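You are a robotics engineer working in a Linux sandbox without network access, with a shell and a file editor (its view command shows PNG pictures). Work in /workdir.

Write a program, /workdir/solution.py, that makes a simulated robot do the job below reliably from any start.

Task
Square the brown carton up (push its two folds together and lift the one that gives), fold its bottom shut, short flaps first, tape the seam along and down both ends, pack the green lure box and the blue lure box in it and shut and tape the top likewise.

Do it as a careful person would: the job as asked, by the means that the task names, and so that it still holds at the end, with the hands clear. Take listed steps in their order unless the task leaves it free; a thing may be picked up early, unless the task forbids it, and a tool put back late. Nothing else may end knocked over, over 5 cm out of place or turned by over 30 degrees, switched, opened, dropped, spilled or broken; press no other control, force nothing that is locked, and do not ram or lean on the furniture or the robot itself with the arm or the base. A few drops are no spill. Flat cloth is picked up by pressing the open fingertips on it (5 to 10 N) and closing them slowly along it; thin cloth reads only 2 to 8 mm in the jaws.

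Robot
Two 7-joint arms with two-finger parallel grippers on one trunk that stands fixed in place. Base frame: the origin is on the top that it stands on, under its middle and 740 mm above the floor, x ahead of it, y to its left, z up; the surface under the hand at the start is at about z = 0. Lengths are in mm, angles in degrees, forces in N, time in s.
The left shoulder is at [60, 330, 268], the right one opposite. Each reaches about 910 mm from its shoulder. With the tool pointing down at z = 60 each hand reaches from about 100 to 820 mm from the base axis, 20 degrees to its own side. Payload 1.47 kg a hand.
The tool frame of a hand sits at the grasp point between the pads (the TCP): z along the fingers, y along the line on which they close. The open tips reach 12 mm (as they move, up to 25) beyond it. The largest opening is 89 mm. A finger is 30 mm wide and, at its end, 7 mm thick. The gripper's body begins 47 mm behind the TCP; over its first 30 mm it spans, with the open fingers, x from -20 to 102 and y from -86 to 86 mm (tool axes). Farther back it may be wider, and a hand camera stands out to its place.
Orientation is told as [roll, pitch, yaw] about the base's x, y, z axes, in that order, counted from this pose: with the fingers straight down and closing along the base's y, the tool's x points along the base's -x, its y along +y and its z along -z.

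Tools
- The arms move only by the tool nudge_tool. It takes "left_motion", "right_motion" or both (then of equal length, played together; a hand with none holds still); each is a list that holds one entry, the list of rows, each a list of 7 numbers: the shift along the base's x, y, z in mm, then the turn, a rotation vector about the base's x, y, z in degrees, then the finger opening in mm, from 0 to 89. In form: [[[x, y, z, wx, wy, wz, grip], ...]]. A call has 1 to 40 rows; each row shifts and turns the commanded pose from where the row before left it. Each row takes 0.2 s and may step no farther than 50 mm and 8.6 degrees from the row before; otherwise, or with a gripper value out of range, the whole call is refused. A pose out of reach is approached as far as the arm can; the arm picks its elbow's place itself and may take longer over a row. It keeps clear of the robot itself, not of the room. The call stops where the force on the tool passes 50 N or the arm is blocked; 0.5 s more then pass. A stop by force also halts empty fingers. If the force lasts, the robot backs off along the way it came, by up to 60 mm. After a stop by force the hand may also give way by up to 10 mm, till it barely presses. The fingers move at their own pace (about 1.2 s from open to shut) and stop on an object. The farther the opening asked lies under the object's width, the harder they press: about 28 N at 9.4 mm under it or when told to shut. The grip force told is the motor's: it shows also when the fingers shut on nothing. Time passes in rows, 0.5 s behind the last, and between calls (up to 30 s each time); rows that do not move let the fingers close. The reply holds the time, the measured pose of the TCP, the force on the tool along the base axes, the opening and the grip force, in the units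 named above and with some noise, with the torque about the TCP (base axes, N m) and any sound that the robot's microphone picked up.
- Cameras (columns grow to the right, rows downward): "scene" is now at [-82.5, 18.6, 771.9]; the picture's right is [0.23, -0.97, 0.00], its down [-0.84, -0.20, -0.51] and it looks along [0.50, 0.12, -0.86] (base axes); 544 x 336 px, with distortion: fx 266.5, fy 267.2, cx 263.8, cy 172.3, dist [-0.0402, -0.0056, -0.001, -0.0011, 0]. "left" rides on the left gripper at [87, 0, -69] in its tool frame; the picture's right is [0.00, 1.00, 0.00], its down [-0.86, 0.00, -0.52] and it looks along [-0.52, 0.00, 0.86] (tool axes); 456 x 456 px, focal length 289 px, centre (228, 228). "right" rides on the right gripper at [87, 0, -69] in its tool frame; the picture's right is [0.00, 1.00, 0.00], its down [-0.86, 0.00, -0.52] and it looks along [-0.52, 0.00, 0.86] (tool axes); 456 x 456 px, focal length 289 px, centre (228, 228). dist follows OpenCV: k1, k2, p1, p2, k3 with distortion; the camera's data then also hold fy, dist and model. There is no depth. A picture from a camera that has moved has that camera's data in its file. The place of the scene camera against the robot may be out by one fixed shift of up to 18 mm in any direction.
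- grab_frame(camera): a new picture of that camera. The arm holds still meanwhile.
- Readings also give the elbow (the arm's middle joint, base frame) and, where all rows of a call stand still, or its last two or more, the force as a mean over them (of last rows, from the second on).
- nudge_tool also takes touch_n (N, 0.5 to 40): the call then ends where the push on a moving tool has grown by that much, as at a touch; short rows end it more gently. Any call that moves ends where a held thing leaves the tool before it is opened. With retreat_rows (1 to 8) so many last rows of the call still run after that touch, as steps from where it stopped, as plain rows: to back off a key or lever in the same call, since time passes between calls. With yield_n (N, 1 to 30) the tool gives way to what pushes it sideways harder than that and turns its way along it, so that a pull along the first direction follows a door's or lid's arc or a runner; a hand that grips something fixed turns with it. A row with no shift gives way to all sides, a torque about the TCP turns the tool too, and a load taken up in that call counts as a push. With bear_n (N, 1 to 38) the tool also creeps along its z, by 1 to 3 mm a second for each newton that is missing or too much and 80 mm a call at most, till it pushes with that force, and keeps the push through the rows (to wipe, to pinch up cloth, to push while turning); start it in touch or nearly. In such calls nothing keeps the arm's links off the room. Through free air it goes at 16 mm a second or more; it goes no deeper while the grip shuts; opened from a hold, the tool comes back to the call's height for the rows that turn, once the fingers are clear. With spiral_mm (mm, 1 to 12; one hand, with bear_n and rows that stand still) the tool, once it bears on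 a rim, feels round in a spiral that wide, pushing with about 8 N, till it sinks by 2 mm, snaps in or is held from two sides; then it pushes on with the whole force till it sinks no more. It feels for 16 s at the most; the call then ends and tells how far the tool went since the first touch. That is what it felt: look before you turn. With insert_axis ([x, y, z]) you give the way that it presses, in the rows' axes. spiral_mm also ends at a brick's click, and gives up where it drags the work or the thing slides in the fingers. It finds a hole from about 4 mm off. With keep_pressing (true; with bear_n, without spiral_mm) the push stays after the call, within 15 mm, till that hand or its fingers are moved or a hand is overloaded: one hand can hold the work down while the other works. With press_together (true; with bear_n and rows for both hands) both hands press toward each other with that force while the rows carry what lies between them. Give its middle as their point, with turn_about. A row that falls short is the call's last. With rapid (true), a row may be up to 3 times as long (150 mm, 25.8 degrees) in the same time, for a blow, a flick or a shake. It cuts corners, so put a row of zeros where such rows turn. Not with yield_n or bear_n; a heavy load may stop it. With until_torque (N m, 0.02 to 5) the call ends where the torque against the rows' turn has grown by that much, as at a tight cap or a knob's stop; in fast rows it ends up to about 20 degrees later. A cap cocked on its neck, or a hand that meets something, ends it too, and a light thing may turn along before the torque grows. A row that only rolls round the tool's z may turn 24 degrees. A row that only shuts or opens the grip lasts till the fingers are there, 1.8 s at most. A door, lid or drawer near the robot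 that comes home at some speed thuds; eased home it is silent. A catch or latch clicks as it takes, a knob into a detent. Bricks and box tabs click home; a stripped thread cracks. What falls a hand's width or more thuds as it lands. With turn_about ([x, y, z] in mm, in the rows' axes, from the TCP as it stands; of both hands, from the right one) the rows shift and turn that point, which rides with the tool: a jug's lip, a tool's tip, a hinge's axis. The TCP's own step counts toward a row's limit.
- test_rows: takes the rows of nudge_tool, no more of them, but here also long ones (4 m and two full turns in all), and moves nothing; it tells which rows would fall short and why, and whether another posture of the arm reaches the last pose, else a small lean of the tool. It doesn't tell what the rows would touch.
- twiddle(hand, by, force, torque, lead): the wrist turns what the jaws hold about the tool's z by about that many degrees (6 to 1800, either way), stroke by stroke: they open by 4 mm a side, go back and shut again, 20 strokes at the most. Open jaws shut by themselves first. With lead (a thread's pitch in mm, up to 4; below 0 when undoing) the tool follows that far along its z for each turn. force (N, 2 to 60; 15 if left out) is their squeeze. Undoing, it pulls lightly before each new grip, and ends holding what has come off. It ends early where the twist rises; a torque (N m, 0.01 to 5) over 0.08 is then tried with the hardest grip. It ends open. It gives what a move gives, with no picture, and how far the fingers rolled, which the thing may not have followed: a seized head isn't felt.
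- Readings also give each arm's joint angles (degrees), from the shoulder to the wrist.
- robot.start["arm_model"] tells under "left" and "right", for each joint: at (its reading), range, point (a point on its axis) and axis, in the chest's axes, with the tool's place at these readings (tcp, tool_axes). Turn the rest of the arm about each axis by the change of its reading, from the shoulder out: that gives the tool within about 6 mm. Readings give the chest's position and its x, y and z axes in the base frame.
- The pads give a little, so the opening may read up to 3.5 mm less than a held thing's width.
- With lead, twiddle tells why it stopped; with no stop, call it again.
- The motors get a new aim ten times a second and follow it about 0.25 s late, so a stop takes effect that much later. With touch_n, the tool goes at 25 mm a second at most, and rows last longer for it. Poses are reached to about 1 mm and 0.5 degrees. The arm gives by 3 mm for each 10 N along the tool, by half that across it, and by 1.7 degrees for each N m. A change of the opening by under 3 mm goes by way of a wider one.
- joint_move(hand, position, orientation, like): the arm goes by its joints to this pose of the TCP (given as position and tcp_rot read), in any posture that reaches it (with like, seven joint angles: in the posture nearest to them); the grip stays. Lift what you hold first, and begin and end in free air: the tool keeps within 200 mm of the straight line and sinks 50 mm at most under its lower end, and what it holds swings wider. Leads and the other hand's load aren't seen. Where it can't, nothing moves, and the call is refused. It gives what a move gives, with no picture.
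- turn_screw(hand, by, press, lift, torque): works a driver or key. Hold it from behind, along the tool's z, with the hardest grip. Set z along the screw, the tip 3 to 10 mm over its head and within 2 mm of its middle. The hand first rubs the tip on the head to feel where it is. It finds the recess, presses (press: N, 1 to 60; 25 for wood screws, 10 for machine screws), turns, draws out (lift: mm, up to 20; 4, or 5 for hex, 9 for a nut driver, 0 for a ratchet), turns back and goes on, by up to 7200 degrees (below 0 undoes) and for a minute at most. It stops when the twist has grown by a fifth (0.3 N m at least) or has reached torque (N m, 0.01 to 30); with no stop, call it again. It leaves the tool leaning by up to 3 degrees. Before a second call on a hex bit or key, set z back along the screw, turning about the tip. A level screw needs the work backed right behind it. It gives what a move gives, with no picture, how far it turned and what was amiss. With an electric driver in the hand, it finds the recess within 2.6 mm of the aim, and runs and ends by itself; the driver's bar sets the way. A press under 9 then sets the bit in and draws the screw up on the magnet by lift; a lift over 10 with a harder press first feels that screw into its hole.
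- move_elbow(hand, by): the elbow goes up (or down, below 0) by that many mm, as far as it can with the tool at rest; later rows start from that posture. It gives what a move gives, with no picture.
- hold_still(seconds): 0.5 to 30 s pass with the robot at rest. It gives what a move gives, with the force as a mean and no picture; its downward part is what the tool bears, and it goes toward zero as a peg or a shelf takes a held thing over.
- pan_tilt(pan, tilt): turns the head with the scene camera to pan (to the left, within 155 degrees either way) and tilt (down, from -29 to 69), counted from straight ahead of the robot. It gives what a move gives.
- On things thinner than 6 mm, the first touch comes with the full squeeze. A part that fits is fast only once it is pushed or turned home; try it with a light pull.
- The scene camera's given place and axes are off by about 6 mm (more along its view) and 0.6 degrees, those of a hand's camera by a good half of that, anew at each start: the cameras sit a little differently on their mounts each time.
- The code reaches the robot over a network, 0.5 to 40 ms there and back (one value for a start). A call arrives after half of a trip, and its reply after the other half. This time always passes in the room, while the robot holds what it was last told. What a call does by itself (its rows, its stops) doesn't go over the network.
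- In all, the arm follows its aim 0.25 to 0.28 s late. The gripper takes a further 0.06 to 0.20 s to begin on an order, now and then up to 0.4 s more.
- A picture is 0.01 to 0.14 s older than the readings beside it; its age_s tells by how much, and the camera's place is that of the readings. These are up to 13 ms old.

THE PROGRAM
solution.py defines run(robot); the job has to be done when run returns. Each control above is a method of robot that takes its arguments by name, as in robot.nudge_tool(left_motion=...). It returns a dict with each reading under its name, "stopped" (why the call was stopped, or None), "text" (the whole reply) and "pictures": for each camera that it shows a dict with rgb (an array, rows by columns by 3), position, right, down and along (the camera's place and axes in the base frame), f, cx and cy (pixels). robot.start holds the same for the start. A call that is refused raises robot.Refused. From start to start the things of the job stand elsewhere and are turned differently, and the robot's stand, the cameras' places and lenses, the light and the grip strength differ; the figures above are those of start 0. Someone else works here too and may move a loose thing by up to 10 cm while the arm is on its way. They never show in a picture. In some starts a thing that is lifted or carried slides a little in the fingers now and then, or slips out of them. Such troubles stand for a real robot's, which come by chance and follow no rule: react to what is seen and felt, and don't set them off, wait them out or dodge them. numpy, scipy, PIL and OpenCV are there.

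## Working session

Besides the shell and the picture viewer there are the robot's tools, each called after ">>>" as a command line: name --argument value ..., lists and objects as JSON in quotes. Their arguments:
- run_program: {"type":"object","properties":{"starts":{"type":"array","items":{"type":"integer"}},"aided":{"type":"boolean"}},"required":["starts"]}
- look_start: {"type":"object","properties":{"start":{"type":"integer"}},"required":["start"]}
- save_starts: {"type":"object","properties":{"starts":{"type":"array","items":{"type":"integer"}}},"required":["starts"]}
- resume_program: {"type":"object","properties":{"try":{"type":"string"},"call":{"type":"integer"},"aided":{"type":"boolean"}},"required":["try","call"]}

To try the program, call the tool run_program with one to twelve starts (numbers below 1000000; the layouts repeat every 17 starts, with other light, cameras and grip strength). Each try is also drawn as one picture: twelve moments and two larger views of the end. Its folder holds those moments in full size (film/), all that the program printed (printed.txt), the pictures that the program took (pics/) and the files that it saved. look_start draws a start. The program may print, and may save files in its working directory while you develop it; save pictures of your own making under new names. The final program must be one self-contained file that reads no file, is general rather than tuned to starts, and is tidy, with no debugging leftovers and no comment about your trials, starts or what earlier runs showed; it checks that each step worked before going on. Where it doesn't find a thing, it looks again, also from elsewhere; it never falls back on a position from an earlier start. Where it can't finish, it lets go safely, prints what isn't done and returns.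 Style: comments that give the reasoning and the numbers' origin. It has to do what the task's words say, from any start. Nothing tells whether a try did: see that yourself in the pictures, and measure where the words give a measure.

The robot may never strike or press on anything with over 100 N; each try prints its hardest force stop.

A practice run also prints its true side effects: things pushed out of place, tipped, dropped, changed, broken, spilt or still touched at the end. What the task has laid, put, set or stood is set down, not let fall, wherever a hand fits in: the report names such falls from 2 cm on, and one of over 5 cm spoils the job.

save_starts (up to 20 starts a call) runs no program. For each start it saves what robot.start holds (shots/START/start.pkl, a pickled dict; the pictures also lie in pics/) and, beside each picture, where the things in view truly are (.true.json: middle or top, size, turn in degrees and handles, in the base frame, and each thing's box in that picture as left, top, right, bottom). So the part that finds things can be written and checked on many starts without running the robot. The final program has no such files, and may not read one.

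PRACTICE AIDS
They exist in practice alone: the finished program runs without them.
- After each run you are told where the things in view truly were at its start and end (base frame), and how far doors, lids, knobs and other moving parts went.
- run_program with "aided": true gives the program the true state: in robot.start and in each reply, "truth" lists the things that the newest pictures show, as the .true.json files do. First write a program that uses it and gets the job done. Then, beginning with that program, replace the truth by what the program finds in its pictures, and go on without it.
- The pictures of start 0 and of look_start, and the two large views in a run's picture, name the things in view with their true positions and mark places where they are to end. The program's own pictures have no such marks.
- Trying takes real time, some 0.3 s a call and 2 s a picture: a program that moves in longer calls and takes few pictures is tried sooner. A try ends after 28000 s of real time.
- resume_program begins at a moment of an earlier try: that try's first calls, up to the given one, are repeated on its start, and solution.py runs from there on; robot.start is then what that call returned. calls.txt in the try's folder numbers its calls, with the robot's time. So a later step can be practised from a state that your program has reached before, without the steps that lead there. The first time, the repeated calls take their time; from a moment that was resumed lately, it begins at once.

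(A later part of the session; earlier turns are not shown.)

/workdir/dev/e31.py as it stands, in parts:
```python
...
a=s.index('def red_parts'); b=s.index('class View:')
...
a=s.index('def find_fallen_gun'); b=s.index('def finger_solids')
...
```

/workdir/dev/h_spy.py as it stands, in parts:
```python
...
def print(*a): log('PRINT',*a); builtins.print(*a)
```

>>> run_program --starts '[100,101,102,103,104,105,106,107,108,109,110,111]' --aided true

```text
start 100: the program ran to its end; ended at 873 s after 473 calls; force stops 0; side effects: none; picture: runs/086_start100/film.png
truly, at the start (base frame, mm): green lure box middle [254.0, 130.0, 16.0], turned 178.0 degrees; brown carton inside top [122.0, -149.0, 79.0], turned -98.0 degrees; blue lure box middle [240.0, 268.0, 16.0], turned 136.0 degrees; carton leaflet middle [610.0, -163.0, 133.0], turned -94.0 degrees; yellow wiping cloth middle [581.0, 176.0, 22.0]; brown carton back top flap middle [217.0, -315.0, 11.0], turned to 0.0 degrees (shut 90.0, open 0.0); brown carton front top flap middle [239.0, -167.0, 2.0], turned to 0.0 degrees (shut 90.0, open 0.0); teal t-shirt middle [626.0, -579.0, 39.0]; brown carton left top flap middle [240.0, -131.0, 8.0], turned to 0.0 degrees (shut 90.0, open 0.0); red sock middle [437.0, 363.0, 22.0]; shirt basket middle [622.0, -576.0, 35.0], turned -90.0 degrees; red tape gun middle [189.0, -530.0, 29.0], turned 20.0 degrees; washing basket middle [622.0, 264.0, 25.0], turned -90.0 degrees; brown carton back wall middle [136.0, -303.0, 11.0], turned to 178.0 degrees (shut 90.0, open 0.0); brown carton left wall middle [164.0, -120.0, 8.0], turned to 2.0 degrees (shut 90.0, open 0.0); blue wiping cloth middle [623.0, 319.0, 21.0]
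truly, at the end (base frame, mm): brown carton middle [372.0, -29.0, 45.0], turned -90.0 degrees; red tape gun middle [186.0, -527.0, 29.0], turned 20.0 degrees; red sock middle [437.0, 363.0, 22.0]; red sock middle [421.0, -670.0, 24.0]; teal t-shirt middle [626.0, -579.0, 39.0]; shirt basket middle [622.0, -576.0, 35.0], turned -90.0 degrees
truly, parts that move: brown carton back top flap turns from 90 (shut) to 0 (open) degrees: 0 at the start, 0 to 90.3 on the way, 90.1 at the end; brown carton front top flap turns from 90 (shut) to 0 (open) degrees: 0 at the start, -1.7 to 90.3 on the way, 90.1 at the end; brown carton left top flap turns from 90 (shut) to 0 (open) degrees: 0 at the start, 0 to 97.3 on the way, 89.7 at the end; brown carton back wall turns from 90 (shut) to 0 (open) degrees: 178 at the start, 50.9 to 178 on the way, 90.3 at the end; brown carton left wall turns from 90 (shut) to 0 (open) degrees: 2 at the start, 2 to 129.1 on the way, 89.7 at the end; brown carton left bottom flap turns from 90 (shut) to 0 (open) degrees: 0 at the start, -5.8 to 146.6 on the way, 89.7 at the end; brown carton front bottom flap turns from 90 (shut) to 0 (open) degrees: 0 at the start, 0 to 90.3 on the way, 90 at the end; brown carton back bottom flap turns from 90 (shut) to 0 (open) degrees: 0 at the start, -1.1 to 90.3 on the way, 90 at the end
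The carton is packed and taped.

start 101: the program ran to its end; ended at 951 s after 522 calls; force stops 0; side effects: none; picture: runs/086_start101/film.png
truly, at the start (base frame, mm): green lure box middle [129.0, 113.0, 16.0], turned -36.0 degrees; brown carton inside top [117.0, -91.0, 79.0], turned -107.0 degrees; blue lure box middle [299.0, 316.0, 16.0], turned -98.0 degrees; carton leaflet middle [556.0, -166.0, 133.0], turned -92.0 degrees; red sock middle [437.0, 363.0, 22.0]; blue wiping cloth middle [624.0, 318.0, 21.0]; washing basket middle [622.0, 264.0, 25.0], turned -90.0 degrees; yellow wiping cloth middle [581.0, 176.0, 22.0]; brown carton left top flap middle [237.0, -92.0, 8.0], turned to 0.0 degrees (shut 90.0, open 0.0); brown carton front top flap middle [230.0, -126.0, 2.0], turned to 0.0 degrees (shut 90.0, open 0.0); brown carton left wall middle [163.0, -69.0, 8.0], turned to 2.0 degrees (shut 90.0, open 0.0); brown carton back top flap middle [186.0, -270.0, 11.0], turned to 0.0 degrees (shut 90.0, open 0.0)
truly, at the end (base frame, mm): brown carton middle [376.0, -31.0, 45.0], turned -89.0 degrees; red tape gun middle [190.0, -504.0, 29.0], turned 12.0 degrees; red sock middle [437.0, 363.0, 22.0]; red sock middle [420.0, -670.0, 24.0]; teal t-shirt middle [626.0, -580.0, 39.0]; shirt basket middle [622.0, -576.0, 35.0], turned -90.0 degrees
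truly, parts that move: brown carton left top flap turns from 90 (shut) to 0 (open) degrees: 0 at the start, 0 to 95.3 on the way, 89.7 at the end; brown carton front top flap turns from 90 (shut) to 0 (open) degrees: 0 at the start, -2.5 to 90.3 on the way, 90 at the end; brown carton left wall turns from 90 (shut) to 0 (open) degrees: 2 at the start, 2 to 130.7 on the way, 89.8 at the end; brown carton back top flap turns from 90 (shut) to 0 (open) degrees: 0 at the start, 0 to 90.3 on the way, 90 at the end; brown carton right top flap turns from 90 (shut) to 0 (open) degrees: -0 at the start, -0 to 93.7 on the way, 89.7 at the end; brown carton left bottom flap turns from 90 (shut) to 0 (open) degrees: 0 at the start, -6 to 146.1 on the way, 89.7 at the end; brown carton front bottom flap turns from 90 (shut) to 0 (open) degrees: 0 at the start, 0 to 90.3 on the way, 90 at the end; brown carton back wall turns from 90 (shut) to 0 (open) degrees: 178 at the start, 49.3 to 178 on the way, 90.2 at the end
Could not tape the top: what the right hand held has slipped out.
The carton is packed and taped.

start 102: the program ran to its end; ended at 870 s after 463 calls; force stops 0; side effects: none; picture: runs/086_start102/film.png
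truly, at the start (base frame, mm): green lure box middle [296.0, 145.0, 16.0], turned 12.0 degrees; brown carton inside top [203.0, -73.0, 79.0], turned -3.0 degrees; blue lure box middle [223.0, 287.0, 16.0], turned 149.0 degrees; carton leaflet middle [585.0, -163.0, 133.0], turned -86.0 degrees; red sock middle [437.0, 363.0, 22.0]; teal t-shirt middle [626.0, -580.0, 39.0]; shirt basket middle [622.0, -576.0, 35.0], turned -90.0 degrees; brown carton back bottom flap middle [350.0, -125.0, 11.0], turned to 0.0 degrees (shut 90.0, open 0.0); yellow wiping cloth middle [581.0, 176.0, 22.0]; brown carton back top flap middle [358.0, 38.0, 11.0], turned to 0.0 degrees (shut 90.0, open 0.0); blue wiping cloth middle [624.0, 318.0, 21.0]; washing basket middle [622.0, 264.0, 25.0], turned -90.0 degrees; brown carton back wall middle [354.0, -43.0, 11.0], turned to 178.0 degrees (shut 90.0, open 0.0); red sock middle [420.0, -670.0, 24.0]; brown carton front top flap middle [209.0, 45.0, 2.0], turned to 0.0 degrees (shut 90.0, open 0.0); red tape gun middle [189.0, -512.0, 29.0], turned 12.0 degrees
truly, at the end (base frame, mm): brown carton middle [379.0, -31.0, 45.0], turned -90.0 degrees; red tape gun middle [198.0, -515.0, 29.0], turned 11.0 degrees; red sock middle [437.0, 363.0, 22.0]; red sock middle [420.0, -670.0, 24.0]; teal t-shirt middle [626.0, -580.0, 39.0]; shirt basket middle [622.0, -576.0, 35.0], turned -90.0 degrees
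truly, parts that move: brown carton back bottom flap turns from 90 (shut) to 0 (open) degrees: 0 at the start, -1.3 to 90.3 on the way, 90 at the end; brown carton back top flap turns from 90 (shut) to 0 (open) degrees: 0 at the start, -0.3 to 90.3 on the way, 90 at the end; brown carton back wall turns from 90 (shut) to 0 (open) degrees: 178 at the start, 50.1 to 178 on the way, 90.4 at the end; brown carton front top flap turns from 90 (shut) to 0 (open) degrees: 0 at the start, -2.2 to 90.3 on the way, 90 at the end; brown carton front bottom flap turns from 90 (shut) to 0 (open) degrees: 0 at the start, 0 to 90.3 on the way, 90 at the end; brown carton left bottom flap turns from 90 (shut) to 0 (open) degrees: 0 at the start, -6 to 146.5 on the way, 89.7 at the end; brown carton left wall turns from 90 (shut) to 0 (open) degrees: 2 at the start, 2 to 129.9 on the way, 89.6 at the end; brown carton left top flap turns from 90 (shut) to 0 (open) degrees: 0 at the start, 0 to 95.8 on the way, 89.7 at the end
The carton is packed and taped.

start 103: the program ran to its end; ended at 828 s after 439 calls; force stops 0; side effects: none; picture: runs/086_start103/film.png
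truly, at the start (base frame, mm): brown carton middle [223.0, -57.0, 2.0], turned -63.0 degrees; green lure box middle [79.0, 181.0, 16.0], turned 120.0 degrees; brown carton inside top [190.0, -74.0, 79.0], turned -63.0 degrees; blue lure box middle [270.0, 210.0, 16.0], turned -160.0 degrees; carton leaflet middle [569.0, -143.0, 133.0], turned -90.0 degrees; brown carton right top flap middle [377.0, -186.0, 4.0], turned to -0.0 degrees (shut 90.0, open 0.0); teal t-shirt middle [626.0, -580.0, 39.0]; shirt basket middle [622.0, -576.0, 35.0], turned -90.0 degrees; brown carton back top flap middle [364.0, -153.0, 11.0], turned to 0.0 degrees (shut 90.0, open 0.0); brown carton back wall middle [292.0, -190.0, 11.0], turned to 178.0 degrees (shut 90.0, open 0.0); red sock middle [437.0, 363.0, 22.0]; brown carton left top flap middle [276.0, 10.0, 8.0], turned to 0.0 degrees (shut 90.0, open 0.0); brown carton back bottom flap middle [220.0, -227.0, 11.0], turned to 0.0 degrees (shut 90.0, open 0.0); yellow wiping cloth middle [581.0, 176.0, 22.0]; brown carton front top flap middle [295.0, -19.0, 2.0], turned to 0.0 degrees (shut 90.0, open 0.0); red tape gun middle [214.0, -524.0, 29.0], turned 13.0 degrees
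truly, at the end (base frame, mm): brown carton middle [375.0, -29.0, 45.0], turned -89.0 degrees; red tape gun middle [215.0, -525.0, 29.0], turned 12.0 degrees; red sock middle [437.0, 363.0, 22.0]; red sock middle [420.0, -670.0, 24.0]; teal t-shirt middle [626.0, -580.0, 39.0]; shirt basket middle [622.0, -576.0, 35.0], turned -90.0 degrees
truly, parts that move: brown carton right top flap turns from 90 (shut) to 0 (open) degrees: -0 at the start, -0 to 93.4 on the way, 89.7 at the end; brown carton back top flap turns from 90 (shut) to 0 (open) degrees: 0 at the start, 0 to 90.3 on the way, 90 at the end; brown carton back wall turns from 90 (shut) to 0 (open) degrees: 178 at the start, 49.6 to 178 on the way, 91.1 at the end; brown carton left top flap turns from 90 (shut) to 0 (open) degrees: 0 at the start, 0 to 96.1 on the way, 89.7 at the end; brown carton back bottom flap turns from 90 (shut) to 0 (open) degrees: 0 at the start, 0 to 90.3 on the way, 90 at the end; brown carton front top flap turns from 90 (shut) to 0 (open) degrees: 0 at the start, -2.9 to 90.3 on the way, 90 at the end; brown carton left wall turns from 90 (shut) to 0 (open) degrees: 2 at the start, 2 to 130.4 on the way, 88.9 at the end; brown carton front bottom flap turns from 90 (shut) to 0 (open) degrees: 0 at the start, 0 to 90.3 on the way, 90 at the end
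The carton is packed and taped.

start 104: the program ran to its end; ended at 850 s after 442 calls; force stops 0; side effects: none; picture: runs/086_start104/film.png
truly, at the start (base frame, mm): green lure box middle [273.0, 93.0, 16.0], turned -157.0 degrees; brown carton inside top [87.0, -77.0, 79.0], turned -90.0 degrees; blue lure box middle [276.0, 251.0, 16.0], turned -31.0 degrees; red sock middle [437.0, 363.0, 22.0]; yellow wiping cloth middle [581.0, 176.0, 22.0]; carton leaflet middle [620.0, -151.0, 133.0], turned -90.0 degrees; brown carton left top flap middle [202.0, -42.0, 8.0], turned to 0.0 degrees (shut 90.0, open 0.0); brown carton front top flap middle [206.0, -77.0, 2.0], turned to 0.0 degrees (shut 90.0, open 0.0); washing basket middle [622.0, 264.0, 25.0], turned -90.0 degrees; blue wiping cloth middle [624.0, 318.0, 21.0]; brown carton back top flap middle [206.0, -227.0, 11.0], turned to 0.0 degrees (shut 90.0, open 0.0); brown carton left wall middle [124.0, -42.0, 8.0], turned to 2.0 degrees (shut 90.0, open 0.0); brown carton back wall middle [124.0, -227.0, 11.0], turned to 178.0 degrees (shut 90.0, open 0.0)
truly, at the end (base frame, mm): brown carton middle [384.0, -26.0, 45.0], turned -89.0 degrees; red tape gun middle [179.0, -498.0, 29.0], turned 8.0 degrees; red sock middle [437.0, 363.0, 22.0]; red sock middle [420.0, -670.0, 24.0]; teal t-shirt middle [626.0, -580.0, 39.0]; shirt basket middle [622.0, -576.0, 35.0], turned -90.0 degrees
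truly, parts that move: brown carton left top flap turns from 90 (shut) to 0 (open) degrees: 0 at the start, 0 to 94.8 on the way, 89.7 at the end; brown carton front top flap turns from 90 (shut) to 0 (open) degrees: 0 at the start, -2.1 to 90.3 on the way, 90 at the end; brown carton back top flap turns from 90 (shut) to 0 (open) degrees: 0 at the start, 0 to 90.3 on the way, 90 at the end; brown carton left wall turns from 90 (shut) to 0 (open) degrees: 2 at the start, 2 to 129.9 on the way, 88.9 at the end; brown carton back wall turns from 90 (shut) to 0 (open) degrees: 178 at the start, 50.1 to 178 on the way, 91.1 at the end; brown carton right top flap turns from 90 (shut) to 0 (open) degrees: -0 at the start, -0 to 92.6 on the way, 89.7 at the end; brown carton left bottom flap turns from 90 (shut) to 0 (open) degrees: 0 at the start, -6 to 146.1 on the way, 89.7 at the end; brown carton front bottom flap turns from 90 (shut) to 0 (open) degrees: 0 at the start, 0 to 90.3 on the way, 90 at the end
The carton is packed and taped.

start 105: the program ran to its end; ended at 981 s after 553 calls; force stops 0; side effects: none; picture: runs/086_start105/film.png
truly, at the start (base frame, mm): green lure box middle [201.0, 44.0, 16.0], turned -157.0 degrees; brown carton inside top [87.0, -140.0, 79.0], turned -102.0 degrees; blue lure box middle [188.0, 212.0, 16.0], turned 109.0 degrees; yellow wiping cloth middle [581.0, 126.0, 22.0]; carton leaflet middle [550.0, -220.0, 133.0], turned -93.0 degrees; washing basket middle [622.0, 214.0, 25.0], turned -90.0 degrees; red sock middle [437.0, 313.0, 22.0]; blue wiping cloth middle [623.0, 269.0, 21.0]; red tape gun middle [239.0, -555.0, 29.0], turned 17.0 degrees; brown carton back top flap middle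 [172.0, -312.0, 11.0], turned to 0.0 degrees (shut 90.0, open 0.0); brown carton front top flap middle [203.0, -165.0, 2.0], turned to 0.0 degrees (shut 90.0, open 0.0); brown carton left top flap middle [206.0, -130.0, 8.0], turned to 0.0 degrees (shut 90.0, open 0.0); teal t-shirt middle [626.0, -629.0, 39.0]; shirt basket middle [622.0, -626.0, 35.0], turned -90.0 degrees; brown carton back wall middle [92.0, -295.0, 11.0], turned to 178.0 degrees (shut 90.0, open 0.0); brown carton left wall middle [130.0, -114.0, 8.0], turned to 2.0 degrees (shut 90.0, open 0.0)
truly, at the end (base frame, mm): brown carton middle [376.0, -30.0, 45.0], turned -90.0 degrees; red tape gun middle [238.0, -552.0, 29.0], turned 17.0 degrees; red sock middle [437.0, 313.0, 22.0]; red sock middle [421.0, -720.0, 24.0]; carton leaflet middle [550.0, -220.0, 133.0], turned -93.0 degrees; teal t-shirt middle [626.0, -629.0, 39.0]
truly, parts that move: brown carton back top flap turns from 90 (shut) to 0 (open) degrees: 0 at the start, 0 to 90.3 on the way, 90 at the end; brown carton front top flap turns from 90 (shut) to 0 (open) degrees: 0 at the start, -2.1 to 90.3 on the way, 90 at the end; brown carton left top flap turns from 90 (shut) to 0 (open) degrees: 0 at the start, 0 to 96.4 on the way, 89.7 at the end; brown carton back wall turns from 90 (shut) to 0 (open) degrees: 178 at the start, 51.4 to 178 on the way, 90.4 at the end; brown carton left wall turns from 90 (shut) to 0 (open) degrees: 2 at the start, 2 to 128.6 on the way, 89.6 at the end; brown carton left bottom flap turns from 90 (shut) to 0 (open) degrees: 0 at the start, -6 to 147.3 on the way, 89.7 at the end; brown carton front bottom flap turns from 90 (shut) to 0 (open) degrees: 0 at the start, 0 to 90.3 on the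 way, 90 at the end; brown carton back bottom flap turns from 90 (shut) to 0 (open) degrees: 0 at the start, 0 to 90.3 on the way, 90 at the end
Could not tape the bottom: the tape gun has slid in the fingers.
Could not tape the bottom: stopped in row 8 (right hand): the held thing left the tool; the commanded pose is now the measured one.
The carton is packed and taped.

start 106: the program ran to its end; ended at 850 s after 455 calls; force stops 0; side effects: none; picture: runs/086_start106/film.png
truly, at the start (base frame, mm): green lure box middle [215.0, 125.0, 16.0], turned -12.0 degrees; brown carton inside top [177.0, -76.0, 79.0], turned -80.0 degrees; blue lure box middle [106.0, 224.0, 16.0], turned 7.0 degrees; carton leaflet middle [551.0, -158.0, 133.0], turned -83.0 degrees; brown carton back top flap middle [319.0, -203.0, 11.0], turned to 0.0 degrees (shut 90.0, open 0.0); red sock middle [437.0, 363.0, 22.0]; brown carton front top flap middle [294.0, -56.0, 2.0], turned to 0.0 degrees (shut 90.0, open 0.0); brown carton left top flap middle [284.0, -22.0, 8.0], turned to 0.0 degrees (shut 90.0, open 0.0); brown carton back wall middle [239.0, -217.0, 11.0], turned to 178.0 degrees (shut 90.0, open 0.0); yellow wiping cloth middle [581.0, 176.0, 22.0]; washing basket middle [622.0, 264.0, 25.0], turned -90.0 degrees; blue wiping cloth middle [624.0, 318.0, 21.0]; brown carton left wall middle [208.0, -35.0, 8.0], turned to 2.0 degrees (shut 90.0, open 0.0); brown carton back bottom flap middle [159.0, -231.0, 11.0], turned to 0.0 degrees (shut 90.0, open 0.0); brown carton front bottom flap middle [133.0, -83.0, 2.0], turned to 0.0 degrees (shut 90.0, open 0.0); brown carton left bottom flap middle [131.0, -48.0, 8.0], turned to 0.0 degrees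 (shut 90.0, open 0.0)
truly, at the end (base frame, mm): brown carton middle [377.0, -27.0, 45.0], turned -90.0 degrees; red tape gun middle [222.0, -501.0, 29.0], turned 15.0 degrees; red sock middle [437.0, 363.0, 22.0]; red sock middle [420.0, -670.0, 24.0]; teal t-shirt middle [626.0, -580.0, 39.0]; shirt basket middle [622.0, -576.0, 35.0], turned -90.0 degrees
truly, parts that move: brown carton back top flap turns from 90 (shut) to 0 (open) degrees: 0 at the start, -0.1 to 90.3 on the way, 90 at the end; brown carton front top flap turns from 90 (shut) to 0 (open) degrees: 0 at the start, -1 to 90.3 on the way, 90 at the end; brown carton left top flap turns from 90 (shut) to 0 (open) degrees: 0 at the start, 0 to 96.5 on the way, 89.7 at the end; brown carton back wall turns from 90 (shut) to 0 (open) degrees: 178 at the start, 49.1 to 178 on the way, 90.3 at the end; brown carton left wall turns from 90 (shut) to 0 (open) degrees: 2 at the start, 2 to 130.9 on the way, 89.7 at the end; brown carton back bottom flap turns from 90 (shut) to 0 (open) degrees: 0 at the start, -1 to 90.3 on the way, 90 at the end; brown carton front bottom flap turns from 90 (shut) to 0 (open) degrees: 0 at the start, 0 to 90.3 on the way, 90 at the end; brown carton left bottom flap turns from 90 (shut) to 0 (open) degrees: 0 at the start, -6.1 to 147.3 on the way, 89.7 at the end
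The carton is packed and taped.

start 107: the program ran to its end; ended at 853 s after 431 calls; force stops 0; side effects: none; picture: runs/086_start107/film.png
truly, at the start (base frame, mm): green lure box middle [280.0, 98.0, 16.0], turned 86.0 degrees; brown carton inside top [87.0, -77.0, 79.0], turned -90.0 degrees; blue lure box middle [240.0, 286.0, 16.0], turned -128.0 degrees; carton leaflet middle [620.0, -151.0, 133.0], turned -90.0 degrees; red sock middle [437.0, 363.0, 22.0]; blue wiping cloth middle [624.0, 318.0, 21.0]; washing basket middle [622.0, 264.0, 25.0], turned -90.0 degrees; yellow wiping cloth middle [581.0, 176.0, 22.0]; brown carton back top flap middle [206.0, -227.0, 11.0], turned to 0.0 degrees (shut 90.0, open 0.0); brown carton front top flap middle [206.0, -77.0, 2.0], turned to 0.0 degrees (shut 90.0, open 0.0); brown carton left top flap middle [202.0, -42.0, 8.0], turned to 0.0 degrees (shut 90.0, open 0.0); brown carton back wall middle [124.0, -227.0, 11.0], turned to 178.0 degrees (shut 90.0, open 0.0); brown carton left wall middle [124.0, -42.0, 8.0], turned to 2.0 degrees (shut 90.0, open 0.0)
truly, at the end (base frame, mm): brown carton middle [383.0, -29.0, 45.0], turned -89.0 degrees; red tape gun middle [180.0, -497.0, 29.0], turned 8.0 degrees; red sock middle [437.0, 363.0, 22.0]; red sock middle [420.0, -670.0, 24.0]; teal t-shirt middle [626.0, -580.0, 39.0]; shirt basket middle [622.0, -576.0, 35.0], turned -90.0 degrees
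truly, parts that move: brown carton back top flap turns from 90 (shut) to 0 (open) degrees: 0 at the start, 0 to 90.3 on the way, 90 at the end; brown carton front top flap turns from 90 (shut) to 0 (open) degrees: 0 at the start, -3.2 to 90.3 on the way, 90 at the end; brown carton left top flap turns from 90 (shut) to 0 (open) degrees: 0 at the start, 0 to 95 on the way, 89.7 at the end; brown carton back wall turns from 90 (shut) to 0 (open) degrees: 178 at the start, 47.2 to 178 on the way, 90.2 at the end; brown carton left wall turns from 90 (shut) to 0 (open) degrees: 2 at the start, 2 to 132.8 on the way, 89.8 at the end; brown carton left bottom flap turns from 90 (shut) to 0 (open) degrees: 0 at the start, -6.1 to 146.7 on the way, 89.7 at the end; brown carton front bottom flap turns from 90 (shut) to 0 (open) degrees: 0 at the start, 0 to 90.3 on the way, 90 at the end; brown carton right top flap turns from 90 (shut) to 0 (open) degrees: -0 at the start, -0 to 93.2 on the way, 89.7 at the end
The carton is packed and taped.

start 108: the program ran to its end; ended at 851 s after 451 calls; force stops 0; side effects: none; picture: runs/086_start108/film.png
truly, at the start (base frame, mm): green lure box middle [229.0, 78.0, 16.0], turned -177.0 degrees; brown carton inside top [194.0, -87.0, 79.0], turned -88.0 degrees; blue lure box middle [218.0, 293.0, 16.0], turned -147.0 degrees; carton leaflet middle [576.0, -157.0, 133.0], turned -81.0 degrees; red sock middle [437.0, 363.0, 22.0]; brown carton back top flap middle [318.0, -232.0, 11.0], turned to 0.0 degrees (shut 90.0, open 0.0); brown carton front top flap middle [312.0, -82.0, 2.0], turned to 0.0 degrees (shut 90.0, open 0.0); yellow wiping cloth middle [581.0, 176.0, 22.0]; blue wiping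 cloth middle [624.0, 318.0, 21.0]; brown carton left top flap middle [307.0, -47.0, 8.0], turned to 0.0 degrees (shut 90.0, open 0.0); washing basket middle [622.0, 264.0, 25.0], turned -90.0 degrees; brown carton back wall middle [237.0, -236.0, 11.0], turned to 178.0 degrees (shut 90.0, open 0.0); brown carton left wall middle [229.0, -51.0, 8.0], turned to 2.0 degrees (shut 90.0, open 0.0); brown carton back bottom flap middle [156.0, -239.0, 11.0], turned to 0.0 degrees (shut 90.0, open 0.0); brown carton front bottom flap middle [149.0, -89.0, 2.0], turned to 0.0 degrees (shut 90.0, open 0.0); brown carton left bottom flap middle [152.0, -54.0, 8.0], turned to 0.0 degrees (shut 90.0, open 0.0)
truly, at the end (base frame, mm): brown carton middle [383.0, -32.0, 45.0], turned -90.0 degrees; red tape gun middle [185.0, -490.0, 29.0], turned -12.0 degrees; red sock middle [437.0, 363.0, 22.0]; red sock middle [420.0, -670.0, 24.0]; teal t-shirt middle [626.0, -580.0, 39.0]; shirt basket middle [622.0, -576.0, 35.0], turned -90.0 degrees
truly, parts that move: brown carton back top flap turns from 90 (shut) to 0 (open) degrees: 0 at the start, -0.5 to 90.3 on the way, 90 at the end; brown carton front top flap turns from 90 (shut) to 0 (open) degrees: 0 at the start, -1.4 to 90.3 on the way, 90 at the end; brown carton left top flap turns from 90 (shut) to 0 (open) degrees: 0 at the start, 0 to 95 on the way, 89.7 at the end; brown carton back wall turns from 90 (shut) to 0 (open) degrees: 178 at the start, 49.3 to 178 on the way, 90.6 at the end; brown carton left wall turns from 90 (shut) to 0 (open) degrees: 2 at the start, 2 to 130.7 on the way, 89.4 at the end; brown carton back bottom flap turns from 90 (shut) to 0 (open) degrees: 0 at the start, -1.2 to 90.3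 on the way, 90 at the end; brown carton front bottom flap turns from 90 (shut) to 0 (open) degrees: 0 at the start, 0 to 90.3 on the way, 90 at the end; brown carton left bottom flap turns from 90 (shut) to 0 (open) degrees: 0 at the start, -6.1 to 147.2 on the way, 89.7 at the end
The carton is packed and taped.

start 109: the program ran to its end; ended at 857 s after 468 calls; force stops 0; side effects: none; picture: runs/086_start109/film.png
truly, at the start (base frame, mm): green lure box middle [192.0, 120.0, 16.0], turned 162.0 degrees; brown carton inside top [113.0, -149.0, 79.0], turned -72.0 degrees; blue lure box middle [249.0, 267.0, 16.0], turned 92.0 degrees; carton leaflet middle [596.0, -173.0, 133.0], turned -96.0 degrees; brown carton back top flap middle [272.0, -254.0, 11.0], turned to 0.0 degrees (shut 90.0, open 0.0); brown carton front top flap middle [225.0, -112.0, 2.0], turned to 0.0 degrees (shut 90.0, open 0.0); brown carton back wall middle [195.0, -280.0, 11.0], turned to 178.0 degrees (shut 90.0, open 0.0); brown carton left top flap middle [210.0, -80.0, 8.0], turned to 0.0 degrees (shut 90.0, open 0.0); yellow wiping cloth middle [581.0, 176.0, 22.0]; brown carton left wall middle [137.0, -104.0, 8.0], turned to 2.0 degrees (shut 90.0, open 0.0); red tape gun middle [275.0, -505.0, 29.0], turned 17.0 degrees; brown carton back bottom flap middle [118.0, -305.0, 11.0], turned to 0.0 degrees (shut 90.0, open 0.0); red sock middle [437.0, 363.0, 22.0]; brown carton front bottom flap middle [71.0, -163.0, 2.0], turned to 0.0 degrees (shut 90.0, open 0.0); washing basket middle [622.0, 264.0, 25.0], turned -90.0 degrees; brown carton left bottom flap middle [63.0, -129.0, 8.0], turned to 0.0 degrees (shut 90.0, open 0.0)
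truly, at the end (base frame, mm): brown carton middle [377.0, -33.0, 45.0], turned -90.0 degrees; red tape gun middle [276.0, -500.0, 29.0], turned 17.0 degrees; red sock middle [437.0, 363.0, 22.0]; red sock middle [421.0, -670.0, 24.0]; teal t-shirt middle [626.0, -579.0, 39.0]; shirt basket middle [622.0, -576.0, 35.0], turned -90.0 degrees; brown carton right wall middle [301.0, -146.0, 45.0], turned to 89.6 degrees (shut 90.0, open 0.0)
truly, parts that move: brown carton back top flap turns from 90 (shut) to 0 (open) degrees: 0 at the start, 0 to 90.3 on the way, 90 at the end; brown carton front top flap turns from 90 (shut) to 0 (open) degrees: 0 at the start, -1.5 to 90.3 on the way, 90 at the end; brown carton back wall turns from 90 (shut) to 0 (open) degrees: 178 at the start, 49.9 to 178 on the way, 90.4 at the end; brown carton left top flap turns from 90 (shut) to 0 (open) degrees: 0 at the start, 0 to 96.7 on the way, 89.7 at the end; brown carton left wall turns from 90 (shut) to 0 (open) degrees: 2 at the start, 2 to 130.1 on the way, 89.6 at the end; brown carton back bottom flap turns from 90 (shut) to 0 (open) degrees: 0 at the start, 0 to 90.3 on the way, 90 at the end; brown carton front bottom flap turns from 90 (shut) to 0 (open) degrees: 0 at the start, 0 to 90.3 on the way, 90 at the end; brown carton left bottom flap turns from 90 (shut) to 0 (open) degrees: 0 at the start, -6 to 146.6 on the way, 89.7 at the end
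The carton is packed and taped.

start 110: the program ran to its end; ended at 891 s after 485 calls; force stops 0; side effects: none; picture: runs/086_start110/film.png
truly, at the start (base frame, mm): green lure box middle [312.0, 116.0, 16.0], turned -176.0 degrees; brown carton inside top [133.0, -132.0, 79.0], turned -69.0 degrees; blue lure box middle [295.0, 238.0, 16.0], turned -19.0 degrees; yellow wiping cloth middle [581.0, 176.0, 22.0]; carton leaflet middle [617.0, -185.0, 133.0], turned -91.0 degrees; brown carton back top flap middle [297.0, -230.0, 11.0], turned to 0.0 degrees (shut 90.0, open 0.0); red sock middle [437.0, 363.0, 22.0]; washing basket middle [622.0, 264.0, 25.0], turned -90.0 degrees; blue wiping cloth middle [623.0, 319.0, 21.0]; brown carton back wall middle [220.0, -259.0, 11.0], turned to 178.0 degrees (shut 90.0, open 0.0); brown carton front top flap middle [244.0, -90.0, 2.0], turned to 0.0 degrees (shut 90.0, open 0.0); brown carton left top flap middle [228.0, -58.0, 8.0], turned to 0.0 degrees (shut 90.0, open 0.0); brown carton back bottom flap middle [144.0, -288.0, 11.0], turned to 0.0 degrees (shut 90.0, open 0.0); brown carton left wall middle [155.0, -86.0, 8.0], turned to 2.0 degrees (shut 90.0, open 0.0); red tape gun middle [175.0, -487.0, 29.0], turned -9.0 degrees
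truly, at the end (base frame, mm): brown carton middle [373.0, -28.0, 45.0], turned -90.0 degrees; red tape gun middle [179.0, -487.0, 29.0], turned -8.0 degrees; red sock middle [437.0, 363.0, 22.0]; red sock middle [421.0, -670.0, 24.0]; teal t-shirt middle [626.0, -579.0, 39.0]; shirt basket middle [622.0, -576.0, 35.0], turned -90.0 degrees
truly, parts that move: brown carton back top flap turns from 90 (shut) to 0 (open) degrees: 0 at the start, 0 to 90.3 on the way, 90 at the end; brown carton back wall turns from 90 (shut) to 0 (open) degrees: 178 at the start, 50.5 to 178 on the way, 90.2 at the end; brown carton front top flap turns from 90 (shut) to 0 (open) degrees: 0 at the start, -1.6 to 90.3 on the way, 90 at the end; brown carton left top flap turns from 90 (shut) to 0 (open) degrees: 0 at the start, 0 to 96.5 on the way, 89.7 at the end; brown carton back bottom flap turns from 90 (shut) to 0 (open) degrees: 0 at the start, 0 to 90.3 on the way, 90 at the end; brown carton left wall turns from 90 (shut) to 0 (open) degrees: 2 at the start, 2 to 129.5 on the way, 89.8 at the end; brown carton right wall turns from 90 (shut) to 0 (open) degrees: 2 at the start, 2 to 129.5 on the way, 89.8 at the end; brown carton right top flap turns from 90 (shut) to 0 (open) degrees: -0 at the start, -0 to 94.2 on the way, 89.7 at the end
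The carton is packed and taped.

start 111: the program ran to its end; ended at 850 s after 459 calls; force stops 0; side effects: none; picture: runs/086_start111/film.png
truly, at the start (base frame, mm): green lure box middle [262.0, 151.0, 16.0], turned 1.0 degrees; brown carton inside top [112.0, -154.0, 79.0], turned -100.0 degrees; blue lure box middle [255.0, 330.0, 16.0], turned -124.0 degrees; carton leaflet middle [574.0, -167.0, 133.0], turned -93.0 degrees; brown carton front top flap middle [228.0, -175.0, 2.0], turned to 0.0 degrees (shut 90.0, open 0.0); brown carton left top flap middle [231.0, -140.0, 8.0], turned to 0.0 degrees (shut 90.0, open 0.0); yellow wiping cloth middle [581.0, 176.0, 22.0]; brown carton back top flap middle [202.0, -323.0, 11.0], turned to 0.0 degrees (shut 90.0, open 0.0); red sock middle [437.0, 363.0, 22.0]; washing basket middle [622.0, 264.0, 25.0], turned -90.0 degrees; brown carton left wall middle [154.0, -126.0, 8.0], turned to 2.0 degrees (shut 90.0, open 0.0); blue wiping cloth middle [623.0, 319.0, 21.0]; brown carton back wall middle [122.0, -308.0, 11.0], turned to 178.0 degrees (shut 90.0, open 0.0); red tape gun middle [195.0, -517.0, 29.0], turned -6.0 degrees; brown carton left bottom flap middle [78.0, -112.0, 8.0], turned to 0.0 degrees (shut 90.0, open 0.0); brown carton front bottom flap middle [68.0, -146.0, 2.0], turned to 0.0 degrees (shut 90.0, open 0.0)
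truly, at the end (base frame, mm): brown carton middle [382.0, -32.0, 45.0], turned -90.0 degrees; red tape gun middle [196.0, -516.0, 29.0], turned -5.0 degrees; red sock middle [437.0, 363.0, 22.0]; red sock middle [421.0, -670.0, 24.0]; teal t-shirt middle [626.0, -579.0, 39.0]; shirt basket middle [622.0, -576.0, 35.0], turned -90.0 degrees
truly, parts that move: brown carton front top flap turns from 90 (shut) to 0 (open) degrees: 0 at the start, -2.2 to 90.3 on the way, 90 at the end; brown carton left top flap turns from 90 (shut) to 0 (open) degrees: 0 at the start, 0 to 95.5 on the way, 89.8 at the end; brown carton back top flap turns from 90 (shut) to 0 (open) degrees: 0 at the start, 0 to 90.3 on the way, 90.1 at the end; brown carton left wall turns from 90 (shut) to 0 (open) degrees: 2 at the start, 2 to 131.1 on the way, 89.7 at the end; brown carton back wall turns from 90 (shut) to 0 (open) degrees: 178 at the start, 48.9 to 178 on the way, 90.3 at the end; brown carton left bottom flap turns from 90 (shut) to 0 (open) degrees: 0 at the start, -5.9 to 147.4 on the way, 89.7 at the end; brown carton front bottom flap turns from 90 (shut) to 0 (open) degrees: 0 at the start, 0 to 90.3 on the way, 90 at the end; brown carton back bottom flap turns from 90 (shut) to 0 (open) degrees: 0 at the start, -1.3 to 90.3 on the way, 90 at the end
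The carton is packed and taped.
```

```bash
cd /workdir/dev; cat tails.py; python3 tails.py 086; python3 -c "
import cv2; print(cv2.imread('/workdir/v/a.png').shape)"
```

```text
from vt import *
import sys
pat=sys.argv[1]; ims=[]
for d in frames(pat,step=(6,11),cam=['left','right']):
    f=d['T'].get('brown carton'); p=d['pic']
    if not f or abs(p['along'][1])<.6 or len(d['load']['right']): continue
    waist=HALF_OPEN if f['centre'][2]>100 else HALF_SHUT
    m,yaw,sk=true_standing(d,waist); c=Carton(m,heading(yaw),waist); side=SIDE[d['camera']]
    v=View(p); 
    g=np.array([[c.at(a,side*END,c.top-z) for a in np.arange(-45,46,1.)] for z in np.arange(-10,92,1.)])
    px=(v.project(g)*2-.5).astype(np.float32)
    im=cv2.remap(p['rgb'],px,None,cv2.INTER_LINEAR).astype(float); im=np.clip(im*200/np.percentile(im[20:,:,0],95),0,255).astype(np.uint8)
    im=big(im,1.4)
    for z in range(0,91,10): im[int((z+10)*1.4):int((z+10)*1.4)+1,:14 if z==50 else 6]=(0,255,255)
    ims.append(tag(im,d['id'][4:].split('#')[0]+d['camera'][0].upper()+('b' if waist>100 else 't')))
show(ims,8)
(858, 1016, 3)
```

View /workdir/v/a.png

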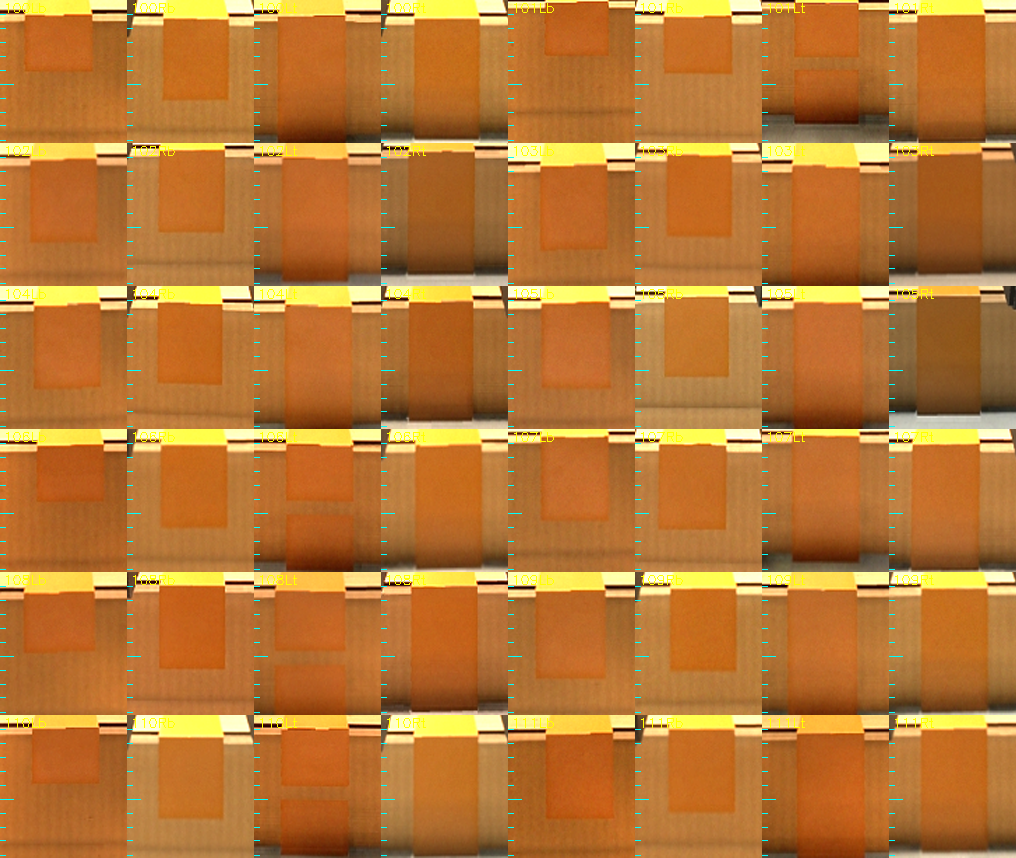

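```bash
cd /workdir; wc -l src/*.py; diff -r src src_085 && echo same; cat dev/b; grep -n "TAIL" src/*.py
```

```text
   240 src/a_geom.py
   324 src/b_arm.py
   549 src/c_eyes.py
   922 src/d_job.py
    18 src/e_run.py
  2053 total
same
#!/bin/bash
# b first last call0 [extra files]: build solution.py (FROM=run for resumes)
cd /workdir; f=$1; l=$2; c=$3; shift 3
( cat src/a_geom.py src/b_arm.py src/c_eyes.py src/d_job.py src/e_run.py dev/harness.py; for x in "$@"; do cat dev/$x; done; echo "FIRST,LAST,CALL0,FROM=$f,$l,$c,'$FROM'" ) > solution.py; python3 -m py_compile solution.py && echo ok
src/d_job.py:18:TAIL = 36.             # how far the roller runs down each end; with the tape's free end that makes the leaflet's 50
src/d_job.py:21:TO_LEFT_END = [(-100, 60, 45), (END, 45, 60), (ROLLER_OUT + 20, 10, 82), (ROLLER_OUT + 10, -TAIL, 92)]
src/d_job.py:720:                    (-ROLLER_OUT, -TAIL, 40), (-ROLLER_OUT - 110, 110, 40)]
src/d_job.py:770:        self.roll(Z * (TAIL - 12), 2, way, 1.2, free)
src/d_job.py:778:        self.roll(-Z * (TAIL - 13), 2, -way, 1.7, free)
src/d_job.py:781:        through((-out - 30, -TAIL, 40), (-out - 80, 70 - TAIL, 40), (-out - 110, 110, 40), step=20)
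```

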